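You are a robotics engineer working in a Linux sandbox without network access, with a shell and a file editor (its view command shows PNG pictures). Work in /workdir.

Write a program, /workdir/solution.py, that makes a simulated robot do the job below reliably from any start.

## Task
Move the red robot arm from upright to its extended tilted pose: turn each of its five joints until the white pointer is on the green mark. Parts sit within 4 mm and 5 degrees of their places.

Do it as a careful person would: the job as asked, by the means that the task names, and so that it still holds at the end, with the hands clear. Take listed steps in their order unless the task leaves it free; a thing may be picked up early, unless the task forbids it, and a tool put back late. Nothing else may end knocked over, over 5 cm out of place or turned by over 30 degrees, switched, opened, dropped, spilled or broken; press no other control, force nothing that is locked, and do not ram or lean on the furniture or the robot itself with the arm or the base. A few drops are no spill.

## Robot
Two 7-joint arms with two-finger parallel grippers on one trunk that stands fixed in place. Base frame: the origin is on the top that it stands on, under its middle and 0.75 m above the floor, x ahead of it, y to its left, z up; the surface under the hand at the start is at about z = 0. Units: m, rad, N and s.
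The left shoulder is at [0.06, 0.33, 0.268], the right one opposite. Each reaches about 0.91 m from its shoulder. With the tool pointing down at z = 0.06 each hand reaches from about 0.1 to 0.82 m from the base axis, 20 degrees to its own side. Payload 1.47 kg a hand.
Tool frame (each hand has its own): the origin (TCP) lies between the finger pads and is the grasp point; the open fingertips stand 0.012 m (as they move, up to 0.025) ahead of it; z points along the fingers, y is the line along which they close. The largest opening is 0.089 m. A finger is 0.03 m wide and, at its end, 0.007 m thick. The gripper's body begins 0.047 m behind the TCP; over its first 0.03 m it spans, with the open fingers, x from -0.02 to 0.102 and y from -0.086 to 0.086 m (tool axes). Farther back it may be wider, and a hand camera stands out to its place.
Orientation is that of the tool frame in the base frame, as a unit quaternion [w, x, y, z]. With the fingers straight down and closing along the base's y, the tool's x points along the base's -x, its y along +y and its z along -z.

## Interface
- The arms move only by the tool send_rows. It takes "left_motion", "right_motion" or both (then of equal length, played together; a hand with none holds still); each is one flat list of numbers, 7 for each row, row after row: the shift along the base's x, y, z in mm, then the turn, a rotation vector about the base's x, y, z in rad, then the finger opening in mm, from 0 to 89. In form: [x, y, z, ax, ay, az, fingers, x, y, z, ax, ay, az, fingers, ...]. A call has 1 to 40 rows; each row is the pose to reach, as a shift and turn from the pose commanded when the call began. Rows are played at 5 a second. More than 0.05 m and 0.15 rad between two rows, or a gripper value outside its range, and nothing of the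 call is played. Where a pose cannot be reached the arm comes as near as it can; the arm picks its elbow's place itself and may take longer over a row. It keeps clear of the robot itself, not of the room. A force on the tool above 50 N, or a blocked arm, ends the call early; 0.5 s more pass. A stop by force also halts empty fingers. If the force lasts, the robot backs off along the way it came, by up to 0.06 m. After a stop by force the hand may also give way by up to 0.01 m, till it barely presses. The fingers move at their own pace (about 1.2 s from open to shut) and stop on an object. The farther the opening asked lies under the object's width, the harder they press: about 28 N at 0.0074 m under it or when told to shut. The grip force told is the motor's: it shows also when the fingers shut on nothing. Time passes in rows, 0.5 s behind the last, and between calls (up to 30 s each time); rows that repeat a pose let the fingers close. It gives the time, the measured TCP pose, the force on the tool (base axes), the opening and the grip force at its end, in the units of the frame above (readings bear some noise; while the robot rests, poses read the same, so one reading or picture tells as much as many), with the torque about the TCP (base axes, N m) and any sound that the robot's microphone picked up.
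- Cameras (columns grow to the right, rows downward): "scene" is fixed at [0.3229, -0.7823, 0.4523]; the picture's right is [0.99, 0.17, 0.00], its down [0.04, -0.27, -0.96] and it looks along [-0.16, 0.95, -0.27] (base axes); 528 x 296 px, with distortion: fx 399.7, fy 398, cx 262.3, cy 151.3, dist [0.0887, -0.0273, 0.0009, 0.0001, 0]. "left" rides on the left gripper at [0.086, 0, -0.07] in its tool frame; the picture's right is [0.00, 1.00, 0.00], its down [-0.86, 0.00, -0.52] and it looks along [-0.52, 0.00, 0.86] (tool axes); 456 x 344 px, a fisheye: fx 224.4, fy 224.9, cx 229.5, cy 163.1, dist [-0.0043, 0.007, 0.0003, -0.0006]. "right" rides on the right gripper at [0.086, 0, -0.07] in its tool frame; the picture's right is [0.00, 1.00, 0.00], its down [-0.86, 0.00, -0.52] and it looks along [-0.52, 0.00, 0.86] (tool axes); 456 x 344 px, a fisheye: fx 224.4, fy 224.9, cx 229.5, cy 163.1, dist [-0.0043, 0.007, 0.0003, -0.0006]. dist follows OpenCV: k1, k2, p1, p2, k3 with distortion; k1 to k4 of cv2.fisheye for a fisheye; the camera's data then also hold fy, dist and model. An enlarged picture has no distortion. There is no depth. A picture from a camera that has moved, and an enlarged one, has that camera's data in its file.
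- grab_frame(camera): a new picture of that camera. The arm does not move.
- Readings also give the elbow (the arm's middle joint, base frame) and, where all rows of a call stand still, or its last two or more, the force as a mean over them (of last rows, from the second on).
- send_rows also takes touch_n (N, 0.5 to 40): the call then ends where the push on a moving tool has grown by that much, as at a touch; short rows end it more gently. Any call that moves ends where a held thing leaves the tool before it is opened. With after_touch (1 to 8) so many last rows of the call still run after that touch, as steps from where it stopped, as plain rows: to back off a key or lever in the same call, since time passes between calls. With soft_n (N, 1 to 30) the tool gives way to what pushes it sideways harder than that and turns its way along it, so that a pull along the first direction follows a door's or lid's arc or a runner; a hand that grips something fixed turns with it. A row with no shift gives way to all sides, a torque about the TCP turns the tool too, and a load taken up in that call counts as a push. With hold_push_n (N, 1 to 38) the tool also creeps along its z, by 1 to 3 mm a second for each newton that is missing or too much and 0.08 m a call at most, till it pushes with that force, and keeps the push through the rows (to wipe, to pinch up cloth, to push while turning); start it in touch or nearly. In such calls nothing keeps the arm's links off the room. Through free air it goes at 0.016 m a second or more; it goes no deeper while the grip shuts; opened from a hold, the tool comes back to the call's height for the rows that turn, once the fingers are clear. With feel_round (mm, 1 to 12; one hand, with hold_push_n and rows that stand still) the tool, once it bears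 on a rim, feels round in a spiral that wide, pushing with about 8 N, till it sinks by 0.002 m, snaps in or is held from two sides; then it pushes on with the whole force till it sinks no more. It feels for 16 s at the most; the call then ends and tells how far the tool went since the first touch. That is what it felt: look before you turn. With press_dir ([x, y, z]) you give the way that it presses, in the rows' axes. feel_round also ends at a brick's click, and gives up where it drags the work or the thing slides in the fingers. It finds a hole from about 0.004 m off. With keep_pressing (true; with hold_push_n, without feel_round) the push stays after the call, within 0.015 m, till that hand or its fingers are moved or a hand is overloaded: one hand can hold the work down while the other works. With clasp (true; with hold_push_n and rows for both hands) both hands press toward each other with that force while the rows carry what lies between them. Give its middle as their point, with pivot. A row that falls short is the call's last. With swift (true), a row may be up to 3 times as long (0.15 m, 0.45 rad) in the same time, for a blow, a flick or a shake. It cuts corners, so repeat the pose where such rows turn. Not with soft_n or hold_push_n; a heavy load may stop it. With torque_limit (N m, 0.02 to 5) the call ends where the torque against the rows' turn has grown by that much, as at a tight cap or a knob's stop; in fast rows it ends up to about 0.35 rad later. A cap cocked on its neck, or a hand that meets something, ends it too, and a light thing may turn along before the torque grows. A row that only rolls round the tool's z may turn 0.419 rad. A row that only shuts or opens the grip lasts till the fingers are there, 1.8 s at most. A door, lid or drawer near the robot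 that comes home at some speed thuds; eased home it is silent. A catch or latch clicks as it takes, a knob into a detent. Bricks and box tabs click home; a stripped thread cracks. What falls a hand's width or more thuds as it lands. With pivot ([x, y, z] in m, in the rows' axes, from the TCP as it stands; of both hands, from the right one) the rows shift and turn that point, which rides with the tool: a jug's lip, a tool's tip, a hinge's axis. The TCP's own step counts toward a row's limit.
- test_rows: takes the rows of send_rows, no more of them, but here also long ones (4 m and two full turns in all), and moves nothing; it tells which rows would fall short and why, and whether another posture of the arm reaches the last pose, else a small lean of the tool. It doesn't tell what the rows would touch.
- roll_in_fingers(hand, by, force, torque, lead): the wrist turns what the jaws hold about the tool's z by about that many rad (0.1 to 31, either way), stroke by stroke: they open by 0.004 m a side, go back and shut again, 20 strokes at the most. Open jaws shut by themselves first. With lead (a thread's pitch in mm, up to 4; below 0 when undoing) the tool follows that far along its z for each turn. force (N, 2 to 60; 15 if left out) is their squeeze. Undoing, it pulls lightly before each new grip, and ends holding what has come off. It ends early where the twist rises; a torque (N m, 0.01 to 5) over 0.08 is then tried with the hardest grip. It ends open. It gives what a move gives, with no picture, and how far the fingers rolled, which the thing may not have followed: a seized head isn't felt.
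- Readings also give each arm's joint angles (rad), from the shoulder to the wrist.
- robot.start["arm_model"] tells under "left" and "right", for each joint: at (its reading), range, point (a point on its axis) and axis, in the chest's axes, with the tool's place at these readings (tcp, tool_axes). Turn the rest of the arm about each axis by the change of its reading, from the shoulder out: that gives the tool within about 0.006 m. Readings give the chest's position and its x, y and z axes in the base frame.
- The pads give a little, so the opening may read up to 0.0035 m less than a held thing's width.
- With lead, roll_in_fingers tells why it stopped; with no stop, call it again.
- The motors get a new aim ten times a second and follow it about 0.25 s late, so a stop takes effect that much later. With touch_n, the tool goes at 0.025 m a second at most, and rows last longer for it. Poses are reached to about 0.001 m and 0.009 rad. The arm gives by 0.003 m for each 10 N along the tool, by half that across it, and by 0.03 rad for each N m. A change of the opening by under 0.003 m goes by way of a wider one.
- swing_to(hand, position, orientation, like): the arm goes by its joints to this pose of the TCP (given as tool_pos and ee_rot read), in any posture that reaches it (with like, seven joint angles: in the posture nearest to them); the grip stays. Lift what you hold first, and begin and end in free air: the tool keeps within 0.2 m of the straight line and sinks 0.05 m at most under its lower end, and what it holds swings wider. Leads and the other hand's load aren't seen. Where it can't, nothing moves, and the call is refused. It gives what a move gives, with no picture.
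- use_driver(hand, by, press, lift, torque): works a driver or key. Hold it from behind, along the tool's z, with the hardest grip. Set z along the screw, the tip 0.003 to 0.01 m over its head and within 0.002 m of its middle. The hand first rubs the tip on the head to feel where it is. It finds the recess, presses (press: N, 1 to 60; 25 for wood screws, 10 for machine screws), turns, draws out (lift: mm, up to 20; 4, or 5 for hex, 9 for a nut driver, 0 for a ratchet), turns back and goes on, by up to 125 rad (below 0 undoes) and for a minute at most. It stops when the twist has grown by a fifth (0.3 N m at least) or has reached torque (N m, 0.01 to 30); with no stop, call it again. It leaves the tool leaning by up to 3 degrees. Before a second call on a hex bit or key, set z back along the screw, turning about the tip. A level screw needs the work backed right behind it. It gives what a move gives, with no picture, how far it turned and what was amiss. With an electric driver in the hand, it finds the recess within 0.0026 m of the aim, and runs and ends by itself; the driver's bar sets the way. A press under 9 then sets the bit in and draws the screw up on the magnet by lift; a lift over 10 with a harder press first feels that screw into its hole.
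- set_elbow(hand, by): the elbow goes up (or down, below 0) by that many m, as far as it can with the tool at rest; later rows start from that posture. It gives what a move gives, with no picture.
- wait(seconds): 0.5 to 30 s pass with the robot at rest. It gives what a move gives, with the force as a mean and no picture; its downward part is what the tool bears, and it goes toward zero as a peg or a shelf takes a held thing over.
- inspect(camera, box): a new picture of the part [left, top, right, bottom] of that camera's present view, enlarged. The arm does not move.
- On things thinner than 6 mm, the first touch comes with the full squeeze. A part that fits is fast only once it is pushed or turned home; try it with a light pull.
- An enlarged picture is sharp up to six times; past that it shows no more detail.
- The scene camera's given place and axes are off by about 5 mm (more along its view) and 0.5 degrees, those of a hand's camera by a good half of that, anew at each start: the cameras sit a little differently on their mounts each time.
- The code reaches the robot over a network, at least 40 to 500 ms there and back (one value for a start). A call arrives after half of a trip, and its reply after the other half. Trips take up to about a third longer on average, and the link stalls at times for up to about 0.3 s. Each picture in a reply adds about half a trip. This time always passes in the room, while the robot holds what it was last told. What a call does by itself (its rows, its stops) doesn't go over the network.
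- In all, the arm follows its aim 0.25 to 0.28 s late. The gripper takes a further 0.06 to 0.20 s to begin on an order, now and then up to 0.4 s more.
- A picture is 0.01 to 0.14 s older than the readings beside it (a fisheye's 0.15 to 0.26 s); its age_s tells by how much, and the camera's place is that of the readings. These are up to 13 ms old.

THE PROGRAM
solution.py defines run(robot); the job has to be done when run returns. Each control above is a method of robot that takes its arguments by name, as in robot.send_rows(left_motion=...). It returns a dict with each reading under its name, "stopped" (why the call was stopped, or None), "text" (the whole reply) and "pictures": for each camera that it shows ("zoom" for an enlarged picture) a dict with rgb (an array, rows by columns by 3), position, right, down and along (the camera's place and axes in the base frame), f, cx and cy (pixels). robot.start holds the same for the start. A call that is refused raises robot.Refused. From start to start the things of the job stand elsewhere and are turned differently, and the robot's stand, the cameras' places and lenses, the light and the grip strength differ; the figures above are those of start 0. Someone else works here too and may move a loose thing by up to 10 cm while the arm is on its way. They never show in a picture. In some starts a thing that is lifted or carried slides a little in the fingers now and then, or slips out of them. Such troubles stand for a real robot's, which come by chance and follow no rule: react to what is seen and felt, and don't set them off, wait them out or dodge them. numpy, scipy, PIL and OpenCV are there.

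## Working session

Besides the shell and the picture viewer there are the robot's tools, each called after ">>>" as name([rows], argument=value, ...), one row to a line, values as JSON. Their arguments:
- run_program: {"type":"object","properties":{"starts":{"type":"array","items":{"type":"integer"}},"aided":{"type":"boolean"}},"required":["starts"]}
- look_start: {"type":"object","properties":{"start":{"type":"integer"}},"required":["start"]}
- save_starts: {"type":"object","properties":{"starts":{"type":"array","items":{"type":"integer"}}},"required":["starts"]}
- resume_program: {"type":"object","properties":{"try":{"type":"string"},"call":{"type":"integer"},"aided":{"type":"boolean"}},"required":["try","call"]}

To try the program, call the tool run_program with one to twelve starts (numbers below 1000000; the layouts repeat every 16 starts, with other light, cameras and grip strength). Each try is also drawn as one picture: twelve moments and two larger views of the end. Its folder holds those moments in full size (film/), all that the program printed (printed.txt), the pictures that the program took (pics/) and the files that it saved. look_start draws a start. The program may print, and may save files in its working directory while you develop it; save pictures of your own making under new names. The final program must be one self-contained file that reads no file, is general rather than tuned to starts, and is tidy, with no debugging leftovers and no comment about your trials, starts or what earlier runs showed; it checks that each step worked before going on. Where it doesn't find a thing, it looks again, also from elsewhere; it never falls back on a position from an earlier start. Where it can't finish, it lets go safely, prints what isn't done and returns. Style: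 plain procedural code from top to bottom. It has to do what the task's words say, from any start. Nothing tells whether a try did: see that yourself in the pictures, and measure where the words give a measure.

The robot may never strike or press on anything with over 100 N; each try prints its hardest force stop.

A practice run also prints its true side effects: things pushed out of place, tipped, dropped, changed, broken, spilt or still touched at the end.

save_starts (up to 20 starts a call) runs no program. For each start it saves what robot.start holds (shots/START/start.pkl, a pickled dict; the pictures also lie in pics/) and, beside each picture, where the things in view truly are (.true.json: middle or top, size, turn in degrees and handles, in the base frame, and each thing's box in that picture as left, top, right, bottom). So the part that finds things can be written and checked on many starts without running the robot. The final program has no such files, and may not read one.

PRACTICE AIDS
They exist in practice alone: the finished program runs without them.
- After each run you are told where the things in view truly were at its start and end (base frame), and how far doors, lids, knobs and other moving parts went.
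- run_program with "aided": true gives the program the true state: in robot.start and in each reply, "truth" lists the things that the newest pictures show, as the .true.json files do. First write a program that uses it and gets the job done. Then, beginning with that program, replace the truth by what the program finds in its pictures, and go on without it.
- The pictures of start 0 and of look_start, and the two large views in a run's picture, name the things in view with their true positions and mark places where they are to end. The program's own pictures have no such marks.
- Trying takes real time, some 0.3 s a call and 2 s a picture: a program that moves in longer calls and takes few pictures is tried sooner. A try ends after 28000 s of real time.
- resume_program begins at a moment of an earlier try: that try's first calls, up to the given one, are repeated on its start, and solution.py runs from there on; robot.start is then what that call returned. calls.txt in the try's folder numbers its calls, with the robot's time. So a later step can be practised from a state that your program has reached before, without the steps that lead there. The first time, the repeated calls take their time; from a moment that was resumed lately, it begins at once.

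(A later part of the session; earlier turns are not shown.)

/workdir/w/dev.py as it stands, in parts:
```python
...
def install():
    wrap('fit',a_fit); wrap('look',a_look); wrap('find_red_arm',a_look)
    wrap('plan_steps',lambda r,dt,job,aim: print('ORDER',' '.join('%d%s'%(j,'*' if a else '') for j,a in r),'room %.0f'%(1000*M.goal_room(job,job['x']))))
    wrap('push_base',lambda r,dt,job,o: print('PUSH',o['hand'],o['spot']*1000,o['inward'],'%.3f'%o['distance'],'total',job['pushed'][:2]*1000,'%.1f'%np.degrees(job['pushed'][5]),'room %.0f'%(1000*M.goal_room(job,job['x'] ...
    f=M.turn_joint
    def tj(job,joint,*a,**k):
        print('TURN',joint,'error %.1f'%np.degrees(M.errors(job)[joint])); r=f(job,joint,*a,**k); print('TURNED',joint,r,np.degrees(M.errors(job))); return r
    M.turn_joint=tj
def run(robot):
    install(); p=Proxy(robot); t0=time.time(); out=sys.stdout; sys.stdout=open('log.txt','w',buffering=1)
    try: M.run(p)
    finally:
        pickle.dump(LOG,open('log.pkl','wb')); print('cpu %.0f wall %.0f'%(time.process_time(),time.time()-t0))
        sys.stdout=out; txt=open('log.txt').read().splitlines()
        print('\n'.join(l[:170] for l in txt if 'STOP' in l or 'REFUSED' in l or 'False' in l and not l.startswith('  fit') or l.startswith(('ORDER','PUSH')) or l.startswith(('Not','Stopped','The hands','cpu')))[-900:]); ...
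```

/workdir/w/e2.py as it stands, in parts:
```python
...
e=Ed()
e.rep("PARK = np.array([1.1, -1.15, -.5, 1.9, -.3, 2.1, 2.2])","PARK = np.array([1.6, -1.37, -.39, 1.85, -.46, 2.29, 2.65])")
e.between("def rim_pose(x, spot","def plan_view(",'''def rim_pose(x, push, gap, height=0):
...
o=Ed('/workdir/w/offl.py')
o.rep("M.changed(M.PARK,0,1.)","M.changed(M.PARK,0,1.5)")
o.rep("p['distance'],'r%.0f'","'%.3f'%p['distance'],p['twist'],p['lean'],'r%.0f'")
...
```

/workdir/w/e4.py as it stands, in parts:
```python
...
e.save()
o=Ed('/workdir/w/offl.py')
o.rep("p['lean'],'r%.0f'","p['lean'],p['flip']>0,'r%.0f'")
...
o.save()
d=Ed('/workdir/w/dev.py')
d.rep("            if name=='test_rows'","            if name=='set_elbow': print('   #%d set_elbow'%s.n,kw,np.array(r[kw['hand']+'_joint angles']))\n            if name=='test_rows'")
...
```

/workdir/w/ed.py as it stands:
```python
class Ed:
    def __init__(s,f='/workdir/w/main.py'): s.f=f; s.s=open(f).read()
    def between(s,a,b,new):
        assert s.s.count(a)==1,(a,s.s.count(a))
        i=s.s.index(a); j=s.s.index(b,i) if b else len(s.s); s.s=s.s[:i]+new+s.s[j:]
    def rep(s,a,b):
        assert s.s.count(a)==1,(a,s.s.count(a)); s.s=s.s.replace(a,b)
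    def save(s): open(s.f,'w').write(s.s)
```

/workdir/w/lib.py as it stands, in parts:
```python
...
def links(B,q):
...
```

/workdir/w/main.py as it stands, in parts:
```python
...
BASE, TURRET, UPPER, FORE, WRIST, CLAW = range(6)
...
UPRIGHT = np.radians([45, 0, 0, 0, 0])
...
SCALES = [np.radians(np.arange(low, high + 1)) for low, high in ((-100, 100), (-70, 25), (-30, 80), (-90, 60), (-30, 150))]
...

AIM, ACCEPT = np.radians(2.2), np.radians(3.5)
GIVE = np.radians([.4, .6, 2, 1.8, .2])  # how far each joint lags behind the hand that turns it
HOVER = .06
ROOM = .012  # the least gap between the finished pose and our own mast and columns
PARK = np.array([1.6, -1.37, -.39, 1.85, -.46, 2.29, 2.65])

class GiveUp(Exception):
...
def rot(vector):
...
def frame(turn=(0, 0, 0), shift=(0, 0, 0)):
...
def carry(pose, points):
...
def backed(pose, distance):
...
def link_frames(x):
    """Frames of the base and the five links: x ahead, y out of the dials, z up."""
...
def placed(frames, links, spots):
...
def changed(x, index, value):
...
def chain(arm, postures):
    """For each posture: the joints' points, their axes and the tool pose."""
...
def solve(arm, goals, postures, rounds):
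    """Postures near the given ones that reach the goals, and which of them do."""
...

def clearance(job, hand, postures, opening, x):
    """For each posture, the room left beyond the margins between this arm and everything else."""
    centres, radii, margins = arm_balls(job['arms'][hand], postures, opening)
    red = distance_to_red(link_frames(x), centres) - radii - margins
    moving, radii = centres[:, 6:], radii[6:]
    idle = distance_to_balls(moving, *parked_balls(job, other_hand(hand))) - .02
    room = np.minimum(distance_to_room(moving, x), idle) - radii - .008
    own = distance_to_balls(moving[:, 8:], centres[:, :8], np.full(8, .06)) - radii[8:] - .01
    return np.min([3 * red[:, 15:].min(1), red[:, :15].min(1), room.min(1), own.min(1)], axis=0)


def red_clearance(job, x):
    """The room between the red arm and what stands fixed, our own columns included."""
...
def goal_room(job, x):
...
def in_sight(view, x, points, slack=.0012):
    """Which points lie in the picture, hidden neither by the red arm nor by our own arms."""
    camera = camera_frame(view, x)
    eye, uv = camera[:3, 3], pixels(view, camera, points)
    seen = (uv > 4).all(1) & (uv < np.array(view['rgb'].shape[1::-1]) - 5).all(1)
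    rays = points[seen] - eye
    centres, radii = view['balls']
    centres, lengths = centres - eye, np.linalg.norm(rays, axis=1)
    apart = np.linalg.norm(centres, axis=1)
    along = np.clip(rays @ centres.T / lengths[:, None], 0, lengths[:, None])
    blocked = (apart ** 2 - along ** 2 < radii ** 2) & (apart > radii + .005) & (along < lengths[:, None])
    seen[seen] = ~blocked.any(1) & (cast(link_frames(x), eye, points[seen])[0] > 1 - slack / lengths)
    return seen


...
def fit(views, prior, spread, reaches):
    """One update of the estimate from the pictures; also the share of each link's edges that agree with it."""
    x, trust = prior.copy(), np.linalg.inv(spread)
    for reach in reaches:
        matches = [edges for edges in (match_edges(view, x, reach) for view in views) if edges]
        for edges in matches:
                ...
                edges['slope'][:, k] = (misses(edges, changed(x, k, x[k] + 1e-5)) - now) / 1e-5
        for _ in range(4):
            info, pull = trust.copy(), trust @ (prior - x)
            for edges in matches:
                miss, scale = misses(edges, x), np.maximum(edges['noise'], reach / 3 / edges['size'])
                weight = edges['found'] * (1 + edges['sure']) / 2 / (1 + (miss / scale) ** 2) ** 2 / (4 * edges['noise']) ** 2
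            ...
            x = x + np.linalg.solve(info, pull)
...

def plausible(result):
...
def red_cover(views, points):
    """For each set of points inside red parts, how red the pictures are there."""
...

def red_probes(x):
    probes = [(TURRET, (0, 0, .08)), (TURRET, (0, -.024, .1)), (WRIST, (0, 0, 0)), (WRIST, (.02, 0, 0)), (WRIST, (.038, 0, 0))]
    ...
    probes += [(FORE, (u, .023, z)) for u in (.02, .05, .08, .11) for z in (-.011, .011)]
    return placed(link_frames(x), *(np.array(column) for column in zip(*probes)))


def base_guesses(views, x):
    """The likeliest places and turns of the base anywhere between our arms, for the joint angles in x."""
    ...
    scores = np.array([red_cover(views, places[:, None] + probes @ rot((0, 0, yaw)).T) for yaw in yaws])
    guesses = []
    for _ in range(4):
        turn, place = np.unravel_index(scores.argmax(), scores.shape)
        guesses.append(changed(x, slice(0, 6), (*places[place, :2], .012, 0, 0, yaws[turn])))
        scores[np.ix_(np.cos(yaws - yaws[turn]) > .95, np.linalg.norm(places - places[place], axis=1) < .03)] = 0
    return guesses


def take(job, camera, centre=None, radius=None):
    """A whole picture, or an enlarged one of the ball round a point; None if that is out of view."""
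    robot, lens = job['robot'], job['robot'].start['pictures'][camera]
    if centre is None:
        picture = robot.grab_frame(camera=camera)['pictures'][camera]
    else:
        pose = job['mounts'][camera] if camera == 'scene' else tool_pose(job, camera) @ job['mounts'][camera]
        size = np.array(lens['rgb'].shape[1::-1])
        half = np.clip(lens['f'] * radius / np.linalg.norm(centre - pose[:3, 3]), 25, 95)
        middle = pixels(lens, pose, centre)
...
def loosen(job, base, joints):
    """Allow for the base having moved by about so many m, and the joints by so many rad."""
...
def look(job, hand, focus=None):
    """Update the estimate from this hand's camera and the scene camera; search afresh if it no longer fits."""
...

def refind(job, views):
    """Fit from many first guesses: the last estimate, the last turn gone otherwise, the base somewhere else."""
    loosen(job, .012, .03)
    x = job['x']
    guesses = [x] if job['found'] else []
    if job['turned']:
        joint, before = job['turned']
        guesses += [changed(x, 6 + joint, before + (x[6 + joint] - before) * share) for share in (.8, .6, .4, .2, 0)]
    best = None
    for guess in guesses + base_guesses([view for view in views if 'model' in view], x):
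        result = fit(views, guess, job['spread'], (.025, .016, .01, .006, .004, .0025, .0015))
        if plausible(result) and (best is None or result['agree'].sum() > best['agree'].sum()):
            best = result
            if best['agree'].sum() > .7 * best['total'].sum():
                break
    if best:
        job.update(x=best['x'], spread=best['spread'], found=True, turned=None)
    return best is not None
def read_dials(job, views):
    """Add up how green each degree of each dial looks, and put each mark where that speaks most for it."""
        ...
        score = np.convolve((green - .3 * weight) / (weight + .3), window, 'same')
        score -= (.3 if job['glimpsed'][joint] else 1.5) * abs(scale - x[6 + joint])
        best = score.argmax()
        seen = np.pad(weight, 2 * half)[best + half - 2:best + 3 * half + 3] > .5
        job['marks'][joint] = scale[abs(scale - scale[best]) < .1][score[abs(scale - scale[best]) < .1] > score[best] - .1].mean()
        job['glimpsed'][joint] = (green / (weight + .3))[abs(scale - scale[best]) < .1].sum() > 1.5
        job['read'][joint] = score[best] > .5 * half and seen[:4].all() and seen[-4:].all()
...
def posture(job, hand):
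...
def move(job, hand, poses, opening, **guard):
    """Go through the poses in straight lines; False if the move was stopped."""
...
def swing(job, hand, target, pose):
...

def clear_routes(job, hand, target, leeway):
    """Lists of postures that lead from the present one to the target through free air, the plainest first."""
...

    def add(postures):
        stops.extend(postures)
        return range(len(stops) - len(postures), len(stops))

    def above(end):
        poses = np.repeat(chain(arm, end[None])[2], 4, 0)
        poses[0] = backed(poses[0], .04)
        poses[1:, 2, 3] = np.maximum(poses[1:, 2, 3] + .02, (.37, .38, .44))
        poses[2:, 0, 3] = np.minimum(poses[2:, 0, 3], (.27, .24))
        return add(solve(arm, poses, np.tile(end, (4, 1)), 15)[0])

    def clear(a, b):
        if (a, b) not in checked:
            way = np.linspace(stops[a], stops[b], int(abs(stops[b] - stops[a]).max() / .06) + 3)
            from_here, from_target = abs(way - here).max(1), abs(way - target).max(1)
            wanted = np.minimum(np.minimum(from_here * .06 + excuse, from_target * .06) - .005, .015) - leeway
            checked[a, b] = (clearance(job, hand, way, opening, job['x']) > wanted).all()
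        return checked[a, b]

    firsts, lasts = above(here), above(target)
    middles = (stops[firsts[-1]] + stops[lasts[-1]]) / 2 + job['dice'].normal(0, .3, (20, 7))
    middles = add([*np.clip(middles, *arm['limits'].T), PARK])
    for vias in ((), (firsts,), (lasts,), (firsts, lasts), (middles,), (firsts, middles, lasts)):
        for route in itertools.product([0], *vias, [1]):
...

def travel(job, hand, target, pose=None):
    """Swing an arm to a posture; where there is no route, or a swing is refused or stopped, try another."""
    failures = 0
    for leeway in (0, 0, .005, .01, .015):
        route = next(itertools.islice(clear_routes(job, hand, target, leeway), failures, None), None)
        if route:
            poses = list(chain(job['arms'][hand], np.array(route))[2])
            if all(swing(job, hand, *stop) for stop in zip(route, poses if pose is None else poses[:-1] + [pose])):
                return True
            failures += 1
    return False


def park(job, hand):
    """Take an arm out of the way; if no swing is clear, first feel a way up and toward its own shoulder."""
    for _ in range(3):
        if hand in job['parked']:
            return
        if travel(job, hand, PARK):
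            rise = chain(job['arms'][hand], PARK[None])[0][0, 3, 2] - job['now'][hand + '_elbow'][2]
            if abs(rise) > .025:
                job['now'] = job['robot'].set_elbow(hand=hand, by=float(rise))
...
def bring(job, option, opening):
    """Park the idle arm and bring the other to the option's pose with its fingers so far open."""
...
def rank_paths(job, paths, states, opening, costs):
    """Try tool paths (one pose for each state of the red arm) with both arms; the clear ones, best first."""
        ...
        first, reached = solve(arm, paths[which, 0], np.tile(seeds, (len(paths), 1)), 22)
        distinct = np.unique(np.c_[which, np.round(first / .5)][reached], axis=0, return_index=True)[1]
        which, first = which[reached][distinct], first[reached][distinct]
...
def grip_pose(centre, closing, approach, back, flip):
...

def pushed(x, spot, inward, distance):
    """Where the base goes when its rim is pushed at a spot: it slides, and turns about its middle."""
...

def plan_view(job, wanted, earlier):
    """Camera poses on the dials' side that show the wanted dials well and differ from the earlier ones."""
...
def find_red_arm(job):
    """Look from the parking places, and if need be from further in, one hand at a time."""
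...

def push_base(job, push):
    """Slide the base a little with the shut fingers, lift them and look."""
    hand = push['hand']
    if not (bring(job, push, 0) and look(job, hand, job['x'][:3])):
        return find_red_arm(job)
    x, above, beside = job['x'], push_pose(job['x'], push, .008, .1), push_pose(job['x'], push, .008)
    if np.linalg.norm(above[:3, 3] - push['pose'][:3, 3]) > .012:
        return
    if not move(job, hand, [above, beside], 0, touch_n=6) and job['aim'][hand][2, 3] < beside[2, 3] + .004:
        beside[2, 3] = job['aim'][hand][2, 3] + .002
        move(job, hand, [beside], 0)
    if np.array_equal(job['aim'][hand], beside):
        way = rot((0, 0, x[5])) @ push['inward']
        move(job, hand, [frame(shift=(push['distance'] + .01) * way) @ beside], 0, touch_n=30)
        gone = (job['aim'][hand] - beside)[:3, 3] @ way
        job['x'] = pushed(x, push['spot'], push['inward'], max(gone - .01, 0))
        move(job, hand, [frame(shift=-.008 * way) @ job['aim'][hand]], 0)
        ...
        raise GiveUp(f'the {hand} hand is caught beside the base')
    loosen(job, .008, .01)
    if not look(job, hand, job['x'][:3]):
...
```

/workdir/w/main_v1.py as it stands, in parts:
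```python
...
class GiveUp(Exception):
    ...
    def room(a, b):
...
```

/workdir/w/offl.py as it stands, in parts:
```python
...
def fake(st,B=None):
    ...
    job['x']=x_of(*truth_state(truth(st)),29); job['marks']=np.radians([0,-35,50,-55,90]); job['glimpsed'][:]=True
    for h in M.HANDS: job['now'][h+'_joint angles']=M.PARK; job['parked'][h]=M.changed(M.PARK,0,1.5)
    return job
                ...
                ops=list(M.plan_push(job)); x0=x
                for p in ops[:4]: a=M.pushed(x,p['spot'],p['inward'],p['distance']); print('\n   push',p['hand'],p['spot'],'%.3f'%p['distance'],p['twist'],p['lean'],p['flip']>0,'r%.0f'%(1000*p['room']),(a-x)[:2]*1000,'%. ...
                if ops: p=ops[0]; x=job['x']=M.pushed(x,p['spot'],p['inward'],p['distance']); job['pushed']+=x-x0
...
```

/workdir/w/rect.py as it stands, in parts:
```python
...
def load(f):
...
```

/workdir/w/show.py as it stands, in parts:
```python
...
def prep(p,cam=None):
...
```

View /workdir/runs/011_start6/film.png

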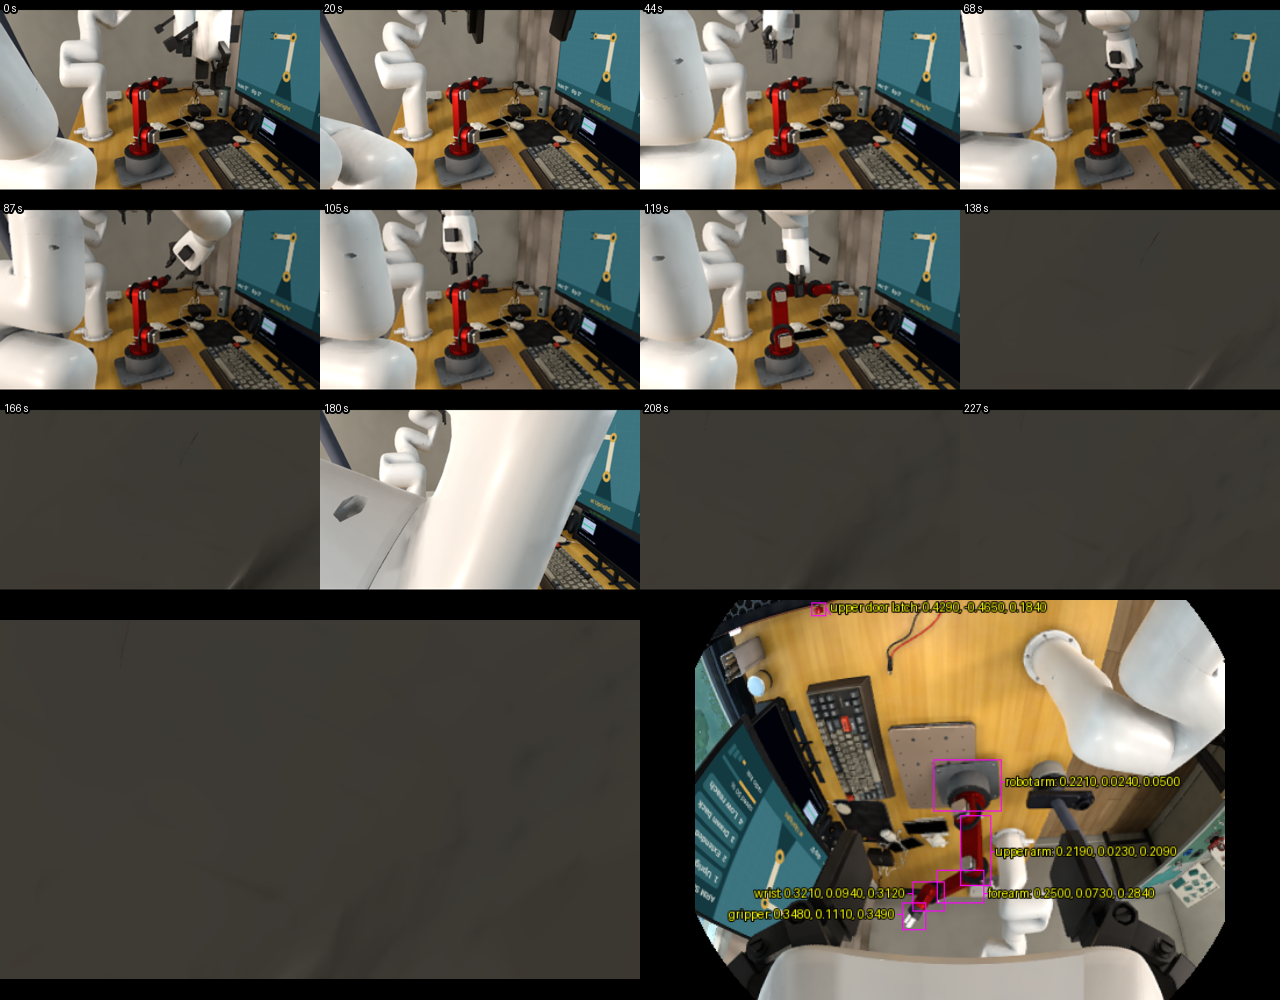

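```bash
cd /workdir; cat runs/0{09,10,11}_*/log.txt | grep like-miss | python -c "
import sys,re,numpy as np
rows=[]
for l in sys.stdin:
    m=float(re.search(r'like-miss ([\d.]+)',l).group(1)); p=eval(re.search(r'(\[[^]]*\])',l).group(1)); q=re.search(r'q\[([^]]*)\]',l).group(1)
    rows.append((m,p,' '.join(q.split())))
park=[r for r in rows if abs(r[1][0]-.25)<.004 and abs(abs(r[1][1])-.384)<.004]; oth=[r for r in rows if r not in park]
print(len(park),sorted(r[0] for r in park)); print(len(oth),np.percentile([r[0] for r in oth],[50,90,95,99]))
for r in sorted(oth,key=lambda r:-r[0])[:14]: print(r)
"; python - <<'E'
import pickle,numpy as np
np.set_printoptions(precision=2,suppress=True)
for st in range(16):
    s=pickle.load(open(f'shots/{st}/start.pkl','rb')); print(st,np.array(s['pictures']['scene']['position']),end='; ')
E
```

```text
65 [0.11, 0.11, 0.11, 0.11, 0.11, 0.11, 0.11, 0.11, 0.11, 0.11, 0.11, 0.12, 0.34, 0.34, 0.34, 0.34, 0.34, 0.34, 0.34, 0.34, 0.34, 0.34, 0.34, 0.34, 0.34, 0.34, 0.34, 0.6, 0.77, 0.79, 0.86, 0.86, 0.87, 0.87, 0.87, 0.87, 0.87, 0.87, 0.87, 0.87, 0.87, 0.87, 0.87, 0.87, 0.87, 0.87, 0.87, 0.87, 0.87, 0.87, 0.87, 0.87, 0.87, 0.87, 0.87, 0.87, 0.87, 0.87, 0.87, 0.87, 0.87, 0.87, 0.87, 0.87, 0.87]
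243 [0.03   0.07   0.09   0.5554]
(3.16, [0.1762, 0.2456, 0.3839], '1.3 -1. -0.1 2.3 2.9 -1.4 0.3')
(2.71, [-0.0778, 0.2941, 0.4132], '-0.7 -1.3 -0.5 2.1 -0.1 2.8 -0.3')
(0.61, [0.0389, 0.3038, 0.4738], '1.1 -1.2 0.1 2. 0.1 2.3 2.2')
(0.48, [0.0507, 0.2842, 0.4664], '0.1 -1.3 -0.1 2.1 0.3 2.3 1.7')
(0.24, [0.3293, -0.1371, 0.3357], '1.1 0. 0. 1.8 -0.1 1.1 0.4')
(0.17, [0.2829, 0.0697, 0.3381], '1.2 -0.1 -0.1 1.8 -0. 1.4 0.6')
(0.14, [0.3864, 0.104, 0.3354], '1.1 0. -0.1 1.8 -0.1 1.1 0.5')
(0.11, [0.3161, 0.1618, 0.3354], '1.2 0.1 -0.1 1.8 -0.1 1.1 0.2')
(0.1, [0.1235, -0.0566, 0.4156], '1.7 0.8 -0.5 0.5 -0.1 2.8 -0.9')
(0.1, [0.2189, -0.2878, 0.2929], '0.8 -1.3 -0.4 2.6 -0.2 1.7 2.2')
(0.1, [0.2188, -0.2881, 0.2935], '0.8 -1.3 -0.4 2.6 -0.2 1.7 2.2')
(0.09, [0.1477, 0.0773, 0.5651], '1.1 -0. 0.2 1. -0. 2.5 0.8')
(0.09, [0.1526, -0.1771, 0.4398], '0.8 0.4 0.1 1.5 1.3 2. -0.4')
(0.09, [0.3876, -0.0194, 0.3179], '1. -0.3 0.1 2.3 -0.9 1.1 1.7')
0 [ 0.32 -0.78  0.45]; 1 [0.21 0.71 0.42]; 2 [ 0.51 -0.54  0.36]; 3 [0.45 0.83 0.37]; 4 [0.63 1.   0.52]; 5 [0.54 0.62 0.46]; 6 [ 0.16 -0.67  0.48]; 7 [ 0.5  -0.5   0.42]; 8 [ 0.31 -0.57  0.5 ]; 9 [0.67 0.84 0.48]; 10 [ 0.17 -0.8   0.36]; 11 [ 0.44 -0.64  0.46]; 12 [ 0.53 -0.67  0.35]; 13 [ 0.1  -0.65  0.52]; 14 [0.36 0.54 0.45]; 15 [0.46 0.53 0.46]; 
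```

```bash
cd /workdir; grep -B22 'TURNED 1 False' runs/011_start4/log.txt | grep -vE '^  (TRUE|fit)|every row' | sed 's/ q\[[^]]*\]//; s/b \[.*yaw//; s/  */ /g; s/ marks .*//' | cut -c1-170 | tail -12; cat > w/t12.py <<'E'
from show import *
import glob,sys
np.set_printoptions(precision=1,suppress=True,linewidth=250)
J=int(sys.argv[1]); TR=[0,-35,50,-55,90]
for f in sorted(glob.glob('runs/01[01]*/log.pkl'))+glob.glob('runs/009_start0/log.pkl'):
    job=dict(dials=[np.zeros((2,len(s))) for s in M.SCALES],marks=M.UPRIGHT.copy(),glimpsed=np.zeros(5,bool),read=np.zeros(5,bool)); hist=[]
    for e in pickle.load(open(f,'rb')):
        if e['ok'] and e['reaches'][0]<.01:
            job['x']=e['x']; M.read_dials(job,[prep(v) for v in e['views']]); m='%.1f%s'%(np.degrees(job['marks'][J]),'?gR'[job['glimpsed'][J]*1+job['read'][J]])
            if not hist or hist[-1]!=m: hist.append(m)
    g,w=job['dials'][J]; k=np.flatnonzero(abs(np.degrees(M.SCALES[J])-TR[J])<11.5)
    print(f[5:16],np.degrees(job['marks'])-TR,' '.join(hist)); print('    g',''.join('%d'%min(9,v*10) for v in (g/(w+1e-9))[k]),' w',''.join('%d'%np.clip(np.log2(v+1e-9)+2,0,9) for v in w[k]))
E
python w/t12.py 3
```

```text
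 #222 set_elbow {'hand': 'left', 'by': -0.09610246633258407} [ 1.6 -1.4 -0.4 1.9 -0.5 2.3 2.6]
 #223 t383 send_rows right [0.2506, -0.385, 0.4693] F[-0.3, 0.3, 0.3] open 0.0679 rows 1 
 #224 t387 swing_to right [0.2089, 0.1044, 0.3287] F[-0.9, -0.1, -1.0] open 0.0679 like-miss 0.05 
LOOK True 183.4 q [ 0.8 -1.1 49.4 -53.1 90.4]
 #231 t393 send_rows right [0.2115, 0.1027, 0.3237] F[0.1, 0.4, 1.0] open 0.0679 rows 1 
 #232 t396 send_rows right [0.2157, 0.0756, 0.277] F[0.5, -0.3, 0.0] open 0.0679 rows 3 
 #233 t398 send_rows right [0.2149, 0.0758, 0.2775] F[-2.2, 2.2, 0.2] open 0.0439 rows 1 
 #234 t402 send_rows right [0.1385, 0.0721, 0.2553] F[-0.4, 2.9, 10.1] open 0.0452 rows 9 
 #235 t404 send_rows right [0.1387, 0.0724, 0.2555] F[2.1, -0.1, 1.5] open 0.069 rows 1 
 #236 t408 send_rows right [0.1048, 0.0986, 0.2915] F[1.2, -1.1, 0.6] open 0.069 rows 3 
LOOK True 183.2 q [ -0.5 -27.9 48.9 -53.5 90.3]
TURNED 1 False [ 0.5 -7.1 0.6 0. -0.8]
010_start1/ [0.  0.  0.  0.5 0. ] -54.0g -53.0g -56.5R -55.0R -54.5R
    g 00034479999999888773000  w 66666666555555566666666
010_start12 [0.  1.  0.  3.  0.5] -52.0g -52.5g -52.0g
    g 00001235677597989767300  w 00000000000111355555666
010_start14 [ 0.   0.  -0.5 -0.5  0. ] -62.0? -69.0? -69.5? -57.5g -56.5g -56.5R -55.5R
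    g 00048999988888877663100  w 66666666666667777777777
010_start4/ [0.  0.  0.  0.5 0.5] -51.0g -51.5g -51.5R -52.5R -53.0R -53.5R -54.5R
    g 00148888899999999997310  w 44444444455555566666777
011_start12 [0.  0.5 0.  3.  0.5] -52.0g -51.5g -52.0g
    g 00001234578034899886100  w 00000000000111334444444
011_start2/ [0.  0.5 0.5 0.  0.5] 8.0? -65.0? -64.5? -63.0? -63.5? -57.5g -58.0R -57.0R -57.5R -55.5R -55.0R
    g 00126999999998788884210  w 44444445555555666666777
011_start3/ [0.  0.  0.  1.5 0.5] -51.5g -52.0g -52.5g -52.0g -52.0R -53.5R -54.5R -54.0R -53.5R
    g 00003667899999999886200  w 55555555555555566666666
011_start4/ [ 0.   0.  -0.5  1.  -0.5] -50.5g -51.5R -52.0R -52.5R -53.5R -54.0R -53.5R -54.0R
    g 00026888999999999997210  w 44444444444555566666666
011_start6/ [0.  0.5 1.  2.5 1. ] -51.5g -52.0g -52.5g
    g 00000001222898998885100  w 00000000000012333444444
009_start0/ [ 0.   0.  -0.5 -0.5 -0.5] -54.0g -52.0g -50.5g -59.0g -55.5R
    g 00029999999888689884100  w 44444444444444555555555
```

```bash
cd /workdir; cat > w/t12.py <<'E'
from show import *
import glob,sys
np.set_printoptions(precision=1,suppress=True,linewidth=250)
TR=[0,-35,50,-55,90]
for f in [g for a in sys.argv[1:] for g in sorted(glob.glob('runs/'+a+'/log.pkl'))]:
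    job=dict(dials=[np.zeros((2,len(s))) for s in M.SCALES],marks=M.UPRIGHT.copy(),glimpsed=np.zeros(5,bool),read=np.zeros(5,bool)); hist=[]; worst=np.zeros(5)
    for e in pickle.load(open(f,'rb')):
        if e['ok'] and e['reaches'][0]<.01:
            job['x']=e['x']; M.read_dials(job,[prep(v) for v in e['views']]); m='%.0f%s'%(np.degrees(job['marks'][3]),'?gR'[job['glimpsed'][3]*1+job['read'][3]])
            worst=np.maximum(worst,abs(np.degrees(job['marks'])-TR)*job['read'])
            if not hist or hist[-1]!=m: hist.append(m)
    print(f[5:16],np.degrees(job['marks'])-TR,'worst',worst,'width',np.array([(g/(w+1e-9))[abs(np.degrees(s)-t)<14].sum() for (g,w),s,t in zip(job['dials'],M.SCALES,TR)]),' '.join(hist))
E
cd w; python - <<'E'
from ed import Ed
e=Ed()
e.rep("MARK_HALVES = (6, 6, 6, 6, 8)","MARK_HALVES = (6, 6, 6, 8, 8)")
e.rep("""        window = np.exp(-(np.arange(-2 * half, 2 * half + 1) / (1.1 * half)) ** 4)
        score = np.convolve((green - .3 * weight) / (weight + .3), window, 'same')
""","""        window = np.exp(-(np.arange(-2 * half, 2 * half + 1) / (1.1 * half)) ** 6)
        score = np.convolve((green - .35 * weight) / (weight + .25), window, 'same')
""")
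e.save()
E
cd ..; python w/t12.py '01[01]*' 009_start0
```

```text
010_start1/ [0.  0.  0.  0.5 0. ] worst [0.  0.5 0.  1.  0. ] width [12.7 12.  13.5 13.3 14.5] -57? -56? -56R -55R -54R
010_start12 [0.  1.  0.  1.  0.5] worst [0. 1. 0. 0. 1.] width [12.3  8.9 14.1 10.8 15.7] -54g
010_start14 [0. 0. 0. 0. 0.] worst [0.5 0.5 0.5 0.5 0.5] width [12.8 11.5 13.1 13.6 14.5] -64? -72? -56g -56R -55R
010_start4/ [0.  0.  0.  0.5 0.5] worst [0.  0.5 0.5 3.  1. ] width [12.3 14.  14.1 15.9 15.9] -54g -52g -52R -53R -54R
011_start12 [0.  0.5 0.  0.5 0.5] worst [0.  0.5 0.  0.  1. ] width [13.3 11.7 13.8  9.6 16.9] -54g
011_start2/ [0.  0.  0.  0.5 0.5] worst [0.5 0.5 0.5 0.5 1. ] width [14.  12.7 14.8 14.9 17.9] 10? 11? -67? -64? -56g -56R -54R
011_start3/ [0.  0.  0.  1.  0.5] worst [0.  0.5 0.5 2.5 1.5] width [13.5 13.7 12.8 13.8 15.2] -54g -53g -53R -54R
011_start4/ [ 0.   0.  -0.5  0.5  0. ] worst [0.  0.5 0.5 2.5 1. ] width [12.4 14.2 14.  15.3 16.3] -53g -52g -53R -54R
011_start6/ [0.  0.5 1.  0.5 1. ] worst [0.  0.5 1.  0.  1.5] width [12.5 14.  14.5  8.8 16.1] -54g
009_start0/ [ 0.   0.  -0.5  0.  -0.5] worst [0.5 0.  0.5 0.  0.5] width [13.9 14.1 15.8 14.4 15.7] -57? -54g -70? -54g -87? -54g -87? -54g -88? -54g -88? -54g -56g -55R
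```

```bash
cd /workdir/w; cat > e5.py <<'E'
from ed import Ed
e=Ed()
e.rep("PARK = np.array([1.6, -1.37, -.39, 1.85, -.46, 2.29, 2.65])","PARK = np.array([1.1, -1.15, -.5, 1.9, -.3, 2.1, 2.2])")
e.rep("ROOM = .012  #","ROOM = .008  #")
e.rep("AIM, ACCEPT = np.radians(2.2), np.radians(3.5)","AIM, ACCEPT = np.radians(2), np.radians(3.3)")
e.rep("if abs(rise) > .025:","if abs(rise) > .03:")
e.rep('''def clearance(job, hand, postures, opening, x):
    """For each posture, the room left beyond the margins between this arm and everything else."""
''','''def gaps(job, hand, postures, opening, x):
    """For each posture, the room beyond the margins: from the hand and the links to the red arm, and to all else."""
''')
e.rep("""    return np.min([3 * red[:, 15:].min(1), red[:, :15].min(1), room.min(1), own.min(1)], axis=0)
""","""    return np.c_[red[:, 15:].min(1), red[:, 6:15].min(1), np.c_[red[:, :6], room, own].min(1)]


def clearance(job, hand, postures, opening, x):
    return (gaps(job, hand, postures, opening, x) * [3, 1, 1]).min(1)


def roomy(arm, postures):
    \"\"\"Which postures hold the tool well away from the arm's own column, where a swing keeps to them.\"\"\"
    points, _, tool = chain(arm, postures)
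    return np.linalg.norm(tool[:, :2, 3] - points[:, 1, :2], axis=1) > .17
""")
e.rep("""    apart = np.linalg.norm(centres, axis=1)
    along = np.clip(rays @ centres.T / lengths[:, None], 0, lengths[:, None])
    blocked = (apart ** 2 - along ** 2 < radii ** 2) & (apart > radii + .005) & (along < lengths[:, None])
""","""    apart = np.linalg.norm(centres, axis=1)
    along = np.clip(rays @ centres.T / lengths[:, None], 0, lengths[:, None])
    blocked = (apart ** 2 - along ** 2 < radii ** 2) & (along < lengths[:, None])
    blocked &= (apart > radii + .005) | (view['camera'] == 'scene')
""")
e.rep("def red_probes(x):","def red_probes(x, last=WRIST):")
e.rep("""    return placed(link_frames(x), *(np.array(column) for column in zip(*probes)))
""","""    links, spots = (np.array(column) for column in zip(*probes))
    return placed(link_frames(x), links[links <= last], spots[links <= last])
""")
e.rep("""    guesses = []
    for _ in range(4):
        turn, place = np.unravel_index(scores.argmax(), scores.shape)
        guesses.append(changed(x, slice(0, 6), (*places[place, :2], .012, 0, 0, yaws[turn])))
""","""    for _ in range(4):
        turn, place = np.unravel_index(scores.argmax(), scores.shape)
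        yield changed(x, slice(0, 6), (*places[place, :2], .012, 0, 0, yaws[turn]))
""")
e.rep("""< .03)] = 0
    return guesses
""","""< .03)] = 0


def joint_guesses(views, x):
    \"\"\"The likeliest joint angles for the base in x, found link by link.\"\"\"
    beam = [x]
    for joint, width in enumerate((40, 120, 15, 2)):
        tried = [changed(guess, 6 + joint, angle) for guess in beam for angle in SCALES[joint][::6]]
        scores = red_cover(views, np.array([red_probes(guess, joint + 1) for guess in tried]))
        beam = [tried[k] for k in np.argsort(-scores)[:width]]
    for guess, roll in itertools.product(beam, (0, -.45, .45)):
        yield changed(guess, 10, guess[10] + roll)
""")
e.between("def refind(job, views):","    if best:\n",'''def refind(job, views):
    """Fit from many first guesses: the last estimate, a turn cut short, the base elsewhere, the joints otherwise."""
    loosen(job, .012, .03)
    x, whole = job['x'], [view for view in views if 'model' in view]
    guesses = [x] if job['found'] else []
    if job['turned']:
        joint, before = job['turned']
        guesses += [changed(x, 6 + joint, before + (x[6 + joint] - before) * share) for share in (.8, .6, .4, .2, 0)]
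    best = None
    for guess in itertools.chain(guesses, base_guesses(whole, x), joint_guesses(whole, x) if job['found'] else []):
        result = fit(views, guess, job['spread'], (.025, .016, .01, .006, .004, .0025, .0015))
        if plausible(result) and (best is None or result['agree'].sum() > best['agree'].sum()):
            best = result
            if best['agree'].sum() > .7 * best['total'].sum() and (best['agree'] + 5 > .55 * best['total']).all():
                break
''')
e.between("        score -= (.3 if job","        seen = np.pad(","""        best = (score - 1.2 * abs(scale - x[6 + joint])).argmax()
        near = abs(scale - scale[best]) < .1
""")
e.rep("scale[abs(scale - scale[best]) < .1][score[abs(scale - scale[best]) < .1] > score[best] - .1].mean()","scale[near & (score > score[near].max() - .1)].mean()")
e.rep("(green / (weight + .3))[abs(scale - scale[best]) < .1].sum() > 1.5","(green / (weight + .3))[near].sum() > 1.5")
e.between("def clear_routes(","    def add(postures):",'''def clear_routes(job, hand, target, care):
    """Lists of postures that lead from the present one to the target through free air, the plainest first.

    Away from its ends a route must leave more and more room; care, from 1 down to 0, tells how much.
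    """
    arm, opening = job['arms'][hand], job['now'][hand + '_opening']
    stops, checked = [posture(job, hand), target], {}
    ends = np.minimum(gaps(job, hand, np.array(stops), opening, job['x']), .012)
    top = placed(link_frames(job['x']), [FORE, WRIST, CLAW], np.array([(0, 0, .03), (0, 0, .03), (.056, 0, 0)]))[:, 2].max()

''')
e.between("    def add(postures):","    firsts, lasts =",'''    def add(postures):
        postures = postures[roomy(arm, postures)]
        stops.extend(postures)
        return range(len(stops) - len(postures), len(stops))

    def above(end):
        poses = np.repeat(chain(arm, end[None])[2], 5, 0)
        poses[0] = backed(poses[0], .05)
        poses[1:, 2, 3] = np.maximum(poses[1:, 2, 3] + .02, top + np.array([.08, .09, .15, .09]))
        poses[2:, 0, 3] = np.minimum(poses[2:, 0, 3], (.27, .25, .2))
        return add(solve(arm, poses, np.tile(end, (5, 1)), 15)[0])

    def clear(a, b):
        if (a, b) not in checked:
            way = np.linspace(stops[a], stops[b], int(abs(stops[b] - stops[a]).max() / .06) + 3)
            away = [abs((way - end) * [1, 1, 1, 1, .7, .7, .3]).max(1, keepdims=True) for end in stops[:2]]
            wanted = np.minimum(*(gap + care * distance * [.08, .08, .03] for gap, distance in zip(ends, away)))
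            wanted = np.minimum(wanted, care * np.array([.04, .04, .02]) - [0, 0, .008]) - .004
            checked[a, b] = (gaps(job, hand, way, opening, job['x']) > wanted).all()
        return checked[a, b]

''')
e.between("    firsts, lasts =","    for vias in","""    firsts, lasts = above(stops[0]), above(target)
    middles = (stops[0] + target) / 2 + [0, -.25, 0, 0, 0, .25, 0] + job['dice'].normal(0, .3, (20, 7))
    middles = add(np.r_[np.clip(middles, *arm['limits'].T), [PARK]])
""")
e.between("def travel(job","def park(job",'''def travel(job, hand, target, pose=None):
    """Swing an arm to a posture; where there is no route, or a swing goes otherwise than planned, try another."""
    failures = 0
    for care in (1, 1, .6, .6, .3, 0):
        route = next(itertools.islice(clear_routes(job, hand, target, care), failures, None), [])
        for stop in route:
            last = stop is route[-1]
            if not swing(job, hand, stop, pose if last and pose is not None else chain(job['arms'][hand], stop[None])[2][0]):
                failures += 1
                break
            if last:
                return True
            if abs(posture(job, hand) - stop).max() > .25:
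                break
    return False


''')
e.rep("""        distinct = np.unique(""","""        reached &= roomy(arm, first)
        distinct = np.unique(""")
e.between("def pushed(x, spot","def plan_view(",'''def pushed(x, push, distance):
    """Where the base goes when its drum is pushed: it slides, and turns about its middle."""
    lever = np.cross(push['spot'], push['way'])[2] / .08
    slide = distance / (1 + lever ** 2)
    x = changed(x, slice(0, 3), x[:3] + rot((0, 0, x[5])) @ push['way'] * slide)
    return changed(x, 5, x[5] + slide * lever / .08)


def push_pose(x, push, gap, height=0):
    """The shut fingers, leaning, with their leading corner so far from the push's spot on the drum."""
    way = rot((0, 0, x[5])) @ push['way']
    tool = grip_pose(np.zeros(3), np.cross(way, (0, 0, -1)), np.array((0, 0, -1)), 0, 1)
    tool = tool @ frame((0, 0, push['twist'])) @ frame((0, -push['lean'], 0)) @ frame((0, 0, push['flip']))
    corners = carry(tool, np.array([(u, v, .027) for u in (-.015, .015) for v in (-.007, .007)]))
    inward = -rot((0, 0, x[5])) @ push['spot']
    leading = corners[(corners @ inward).argmax()]
    tool[:3, 3] = carry(link_frames(x)[BASE], push['spot'][None])[0] - leading - gap * way
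    tool[2, 3] += height + leading[2] - corners[:, 2].min()
    return tool


def plan_push(job):
    """Small pushes that give the finished pose more room, best first; none toward us, over the edge of its support."""
    x, pushes = job['x'], []
    for angle, slant in itertools.product(np.radians(np.arange(0, 360, 15)), (0, -.4, .4)):
        push = dict(spot=rot((0, 0, angle + slant)) @ (-.055, 0, .021), way=rot((0, 0, angle))[:, 0])
        tried = []
        for distance in np.arange(.008, .04, .005):
            after = pushed(x, push, distance)
            total = job['pushed'] + after - x
            if (np.linalg.norm(total[:2]) < .038 and abs(total[5]) < .33 and after[0] - x[0] > -.2 * distance
                    and red_clearance(job, after) > min(.006, red_clearance(job, x))):
                tried.append((min(goal_room(job, after), ROOM + .01) - .3 * distance, distance))
        if tried and max(tried)[0] > goal_room(job, x):
            pushes.append(dict(push, merit=max(tried)[0], distance=min(max(tried)[1], .028)))
    for push in sorted(pushes, key=lambda push: -push['merit'])[:20]:
        after = pushed(x, push, push['distance'])
        ways = [dict(push, twist=twist, lean=lean, flip=flip)
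                for twist in (0, -.4, .4, -.8, .8) for lean in (.45, .7) for flip in (0, np.pi)]
        paths = [[push_pose(x, way, .01, height) for height in (.1, .05, 0)] + [push_pose(after, way, .01)] for way in ways]
        costs = [(abs(way['twist']) + way['lean']) / 2 for way in ways]
        for option in rank_paths(job, np.array(paths), [x, x, x, after], 0, costs)[:1]:
            yield dict(option, **ways[option['index']])


''')
e.between("def push_base(job, push):","    loosen(job, .008, .01)",'''def push_base(job, push):
    """Slide the base a little with the shut fingers, take them back the way they came and look."""
    hand = push['hand']
    if not (bring(job, push, 0) and look(job, hand, job['x'][:3])):
        return find_red_arm(job)
    x, above, beside = job['x'], push_pose(job['x'], push, .01, .1), push_pose(job['x'], push, .01)
    if np.linalg.norm(above[:3, 3] - push['pose'][:3, 3]) > .012 or job['now'][hand + '_opening'] > .005:
        return
    way_back = [above]
    if move(job, hand, [above, beside], 0, touch_n=6):
        move(job, hand, [push_pose(x, push, -push['distance'] - .004)], 0, touch_n=30)
        gone = np.linalg.norm(job['aim'][hand][:3, 3] - beside[:3, 3])
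        job['x'], way_back = pushed(x, push, max(gone - .014, 0)), [beside, above]
    if not move(job, hand, way_back, 0):
        raise GiveUp(f'the {hand} hand is caught beside the base')
''')
e.save()
o=Ed('/workdir/w/offl.py')
o.rep("M.changed(M.PARK,0,1.5)","M.changed(M.PARK,0,1.)")
o.s=o.s.replace("p['spot'],p['inward'],p['distance'])","p,p['distance'])")
o.save()
d=Ed('/workdir/w/dev.py')
d.rep("o['inward']","o['way']")
d.rep("'PUSH')) or","'PUSH')) or 'like-miss' in l and float(l.split('like-miss')[1].split()[0])>.25 or")
d.rep("    f=M.turn_joint\n","""    cr=M.clear_routes
    def routes(job,hand,target,care):
        if care<1: print('  care',care)
        return cr(job,hand,target,care)
    M.clear_routes=routes
    f=M.turn_joint
""")
d.save()
E
python e5.py; cd ..; python w/offl.py 4 12; cat > w/t13.py <<'E'
from show import *
from offl import fake
import time
L=pickle.load(open('runs/011_start6/log.pkl','rb')); job=fake(6); job['found']=True
ok=[e for e in L if e['ok']][-1]; sets={}
for e in L:
    if e['reaches'][0]>.02: sets[id(e['views'][0])]=e
for e in list(sets.values())[1:4]:
    job['x']=ok['x'].copy(); job['spread']=ok['spread'].copy(); t=time.time()
    r=M.refind(job,[prep(v) for v in e['views']]); print(r,len(e['views']),np.degrees(job['x'][5:11]).round(1),'%.1fs'%(time.time()-t))
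E
python w/t13.py
```

```text
4 room -22 
   push right [ 0.034 -0.043  0.021] 0.028 0.4 0.45 False r13 [ 10.868 -23.76 ] 5.0 room 19 
   push right [ 0.044 -0.033  0.021] 0.028 0.4 0.45 False r8 [ 16.647 -20.137] 5.0 room 19 
   push left [0.051 0.021 0.021] 0.028 -0.8 0.7 False r18 [15.143 21.292] -5.0 room 20 
   push left [0.044 0.033 0.021] 0.028 -0.4 0.7 False r20 [ 9.116 24.485] -5.0 room 24 [4, 4, 3, 2, 1] 16.8s | 4:l5 n25 c-0.9 r28 | 4:r5 n15 c-0.6 r20 | 3:l5 n13 c0.2 r1 | 2:l3 n107 c-0.9 r33 | 1:l2 n140 c0.1 r2 
12 room -12 
   push left [ 0.054 -0.008  0.021] 0.028 -0.8 0.7 False r1 [ 2.064 26.046] -5.0 room 17 
   push left [0.043 0.034 0.021] 0.028 -0.8 0.45 False r23 [ 2.064 26.046] 5.0 room 14 
   push left [0.055 0.007 0.021] 0.028 -0.4 0.7 False r22 [-4.747 25.692] -5.0 room 16 
   push left [0.053 0.014 0.021] 0.028 -0.8 0.7 False r29 [ 2.212 27.912] 0.0 room 13 [4, 4, 3, 1, 2] 14.4s | 4:l5 n31 c-0.5 r33 | 4:r5 n34 c-0.3 r19 | 3:r5 n16 c0.6 r33 | 1:l2 n42 c-0.9 r30 | 2:l3 n17 c-0.2 r17 
True 7 [ 7.6  0.9 -1.  -0.5 -1.  91.2] 30.5s
False 3 [ 8.7  0.5 -0.9 -0.1 -0.7 91.5] 23.2s
False 3 [ 8.7  0.5 -0.9 -0.1 -0.7 91.5] 24.1s
```

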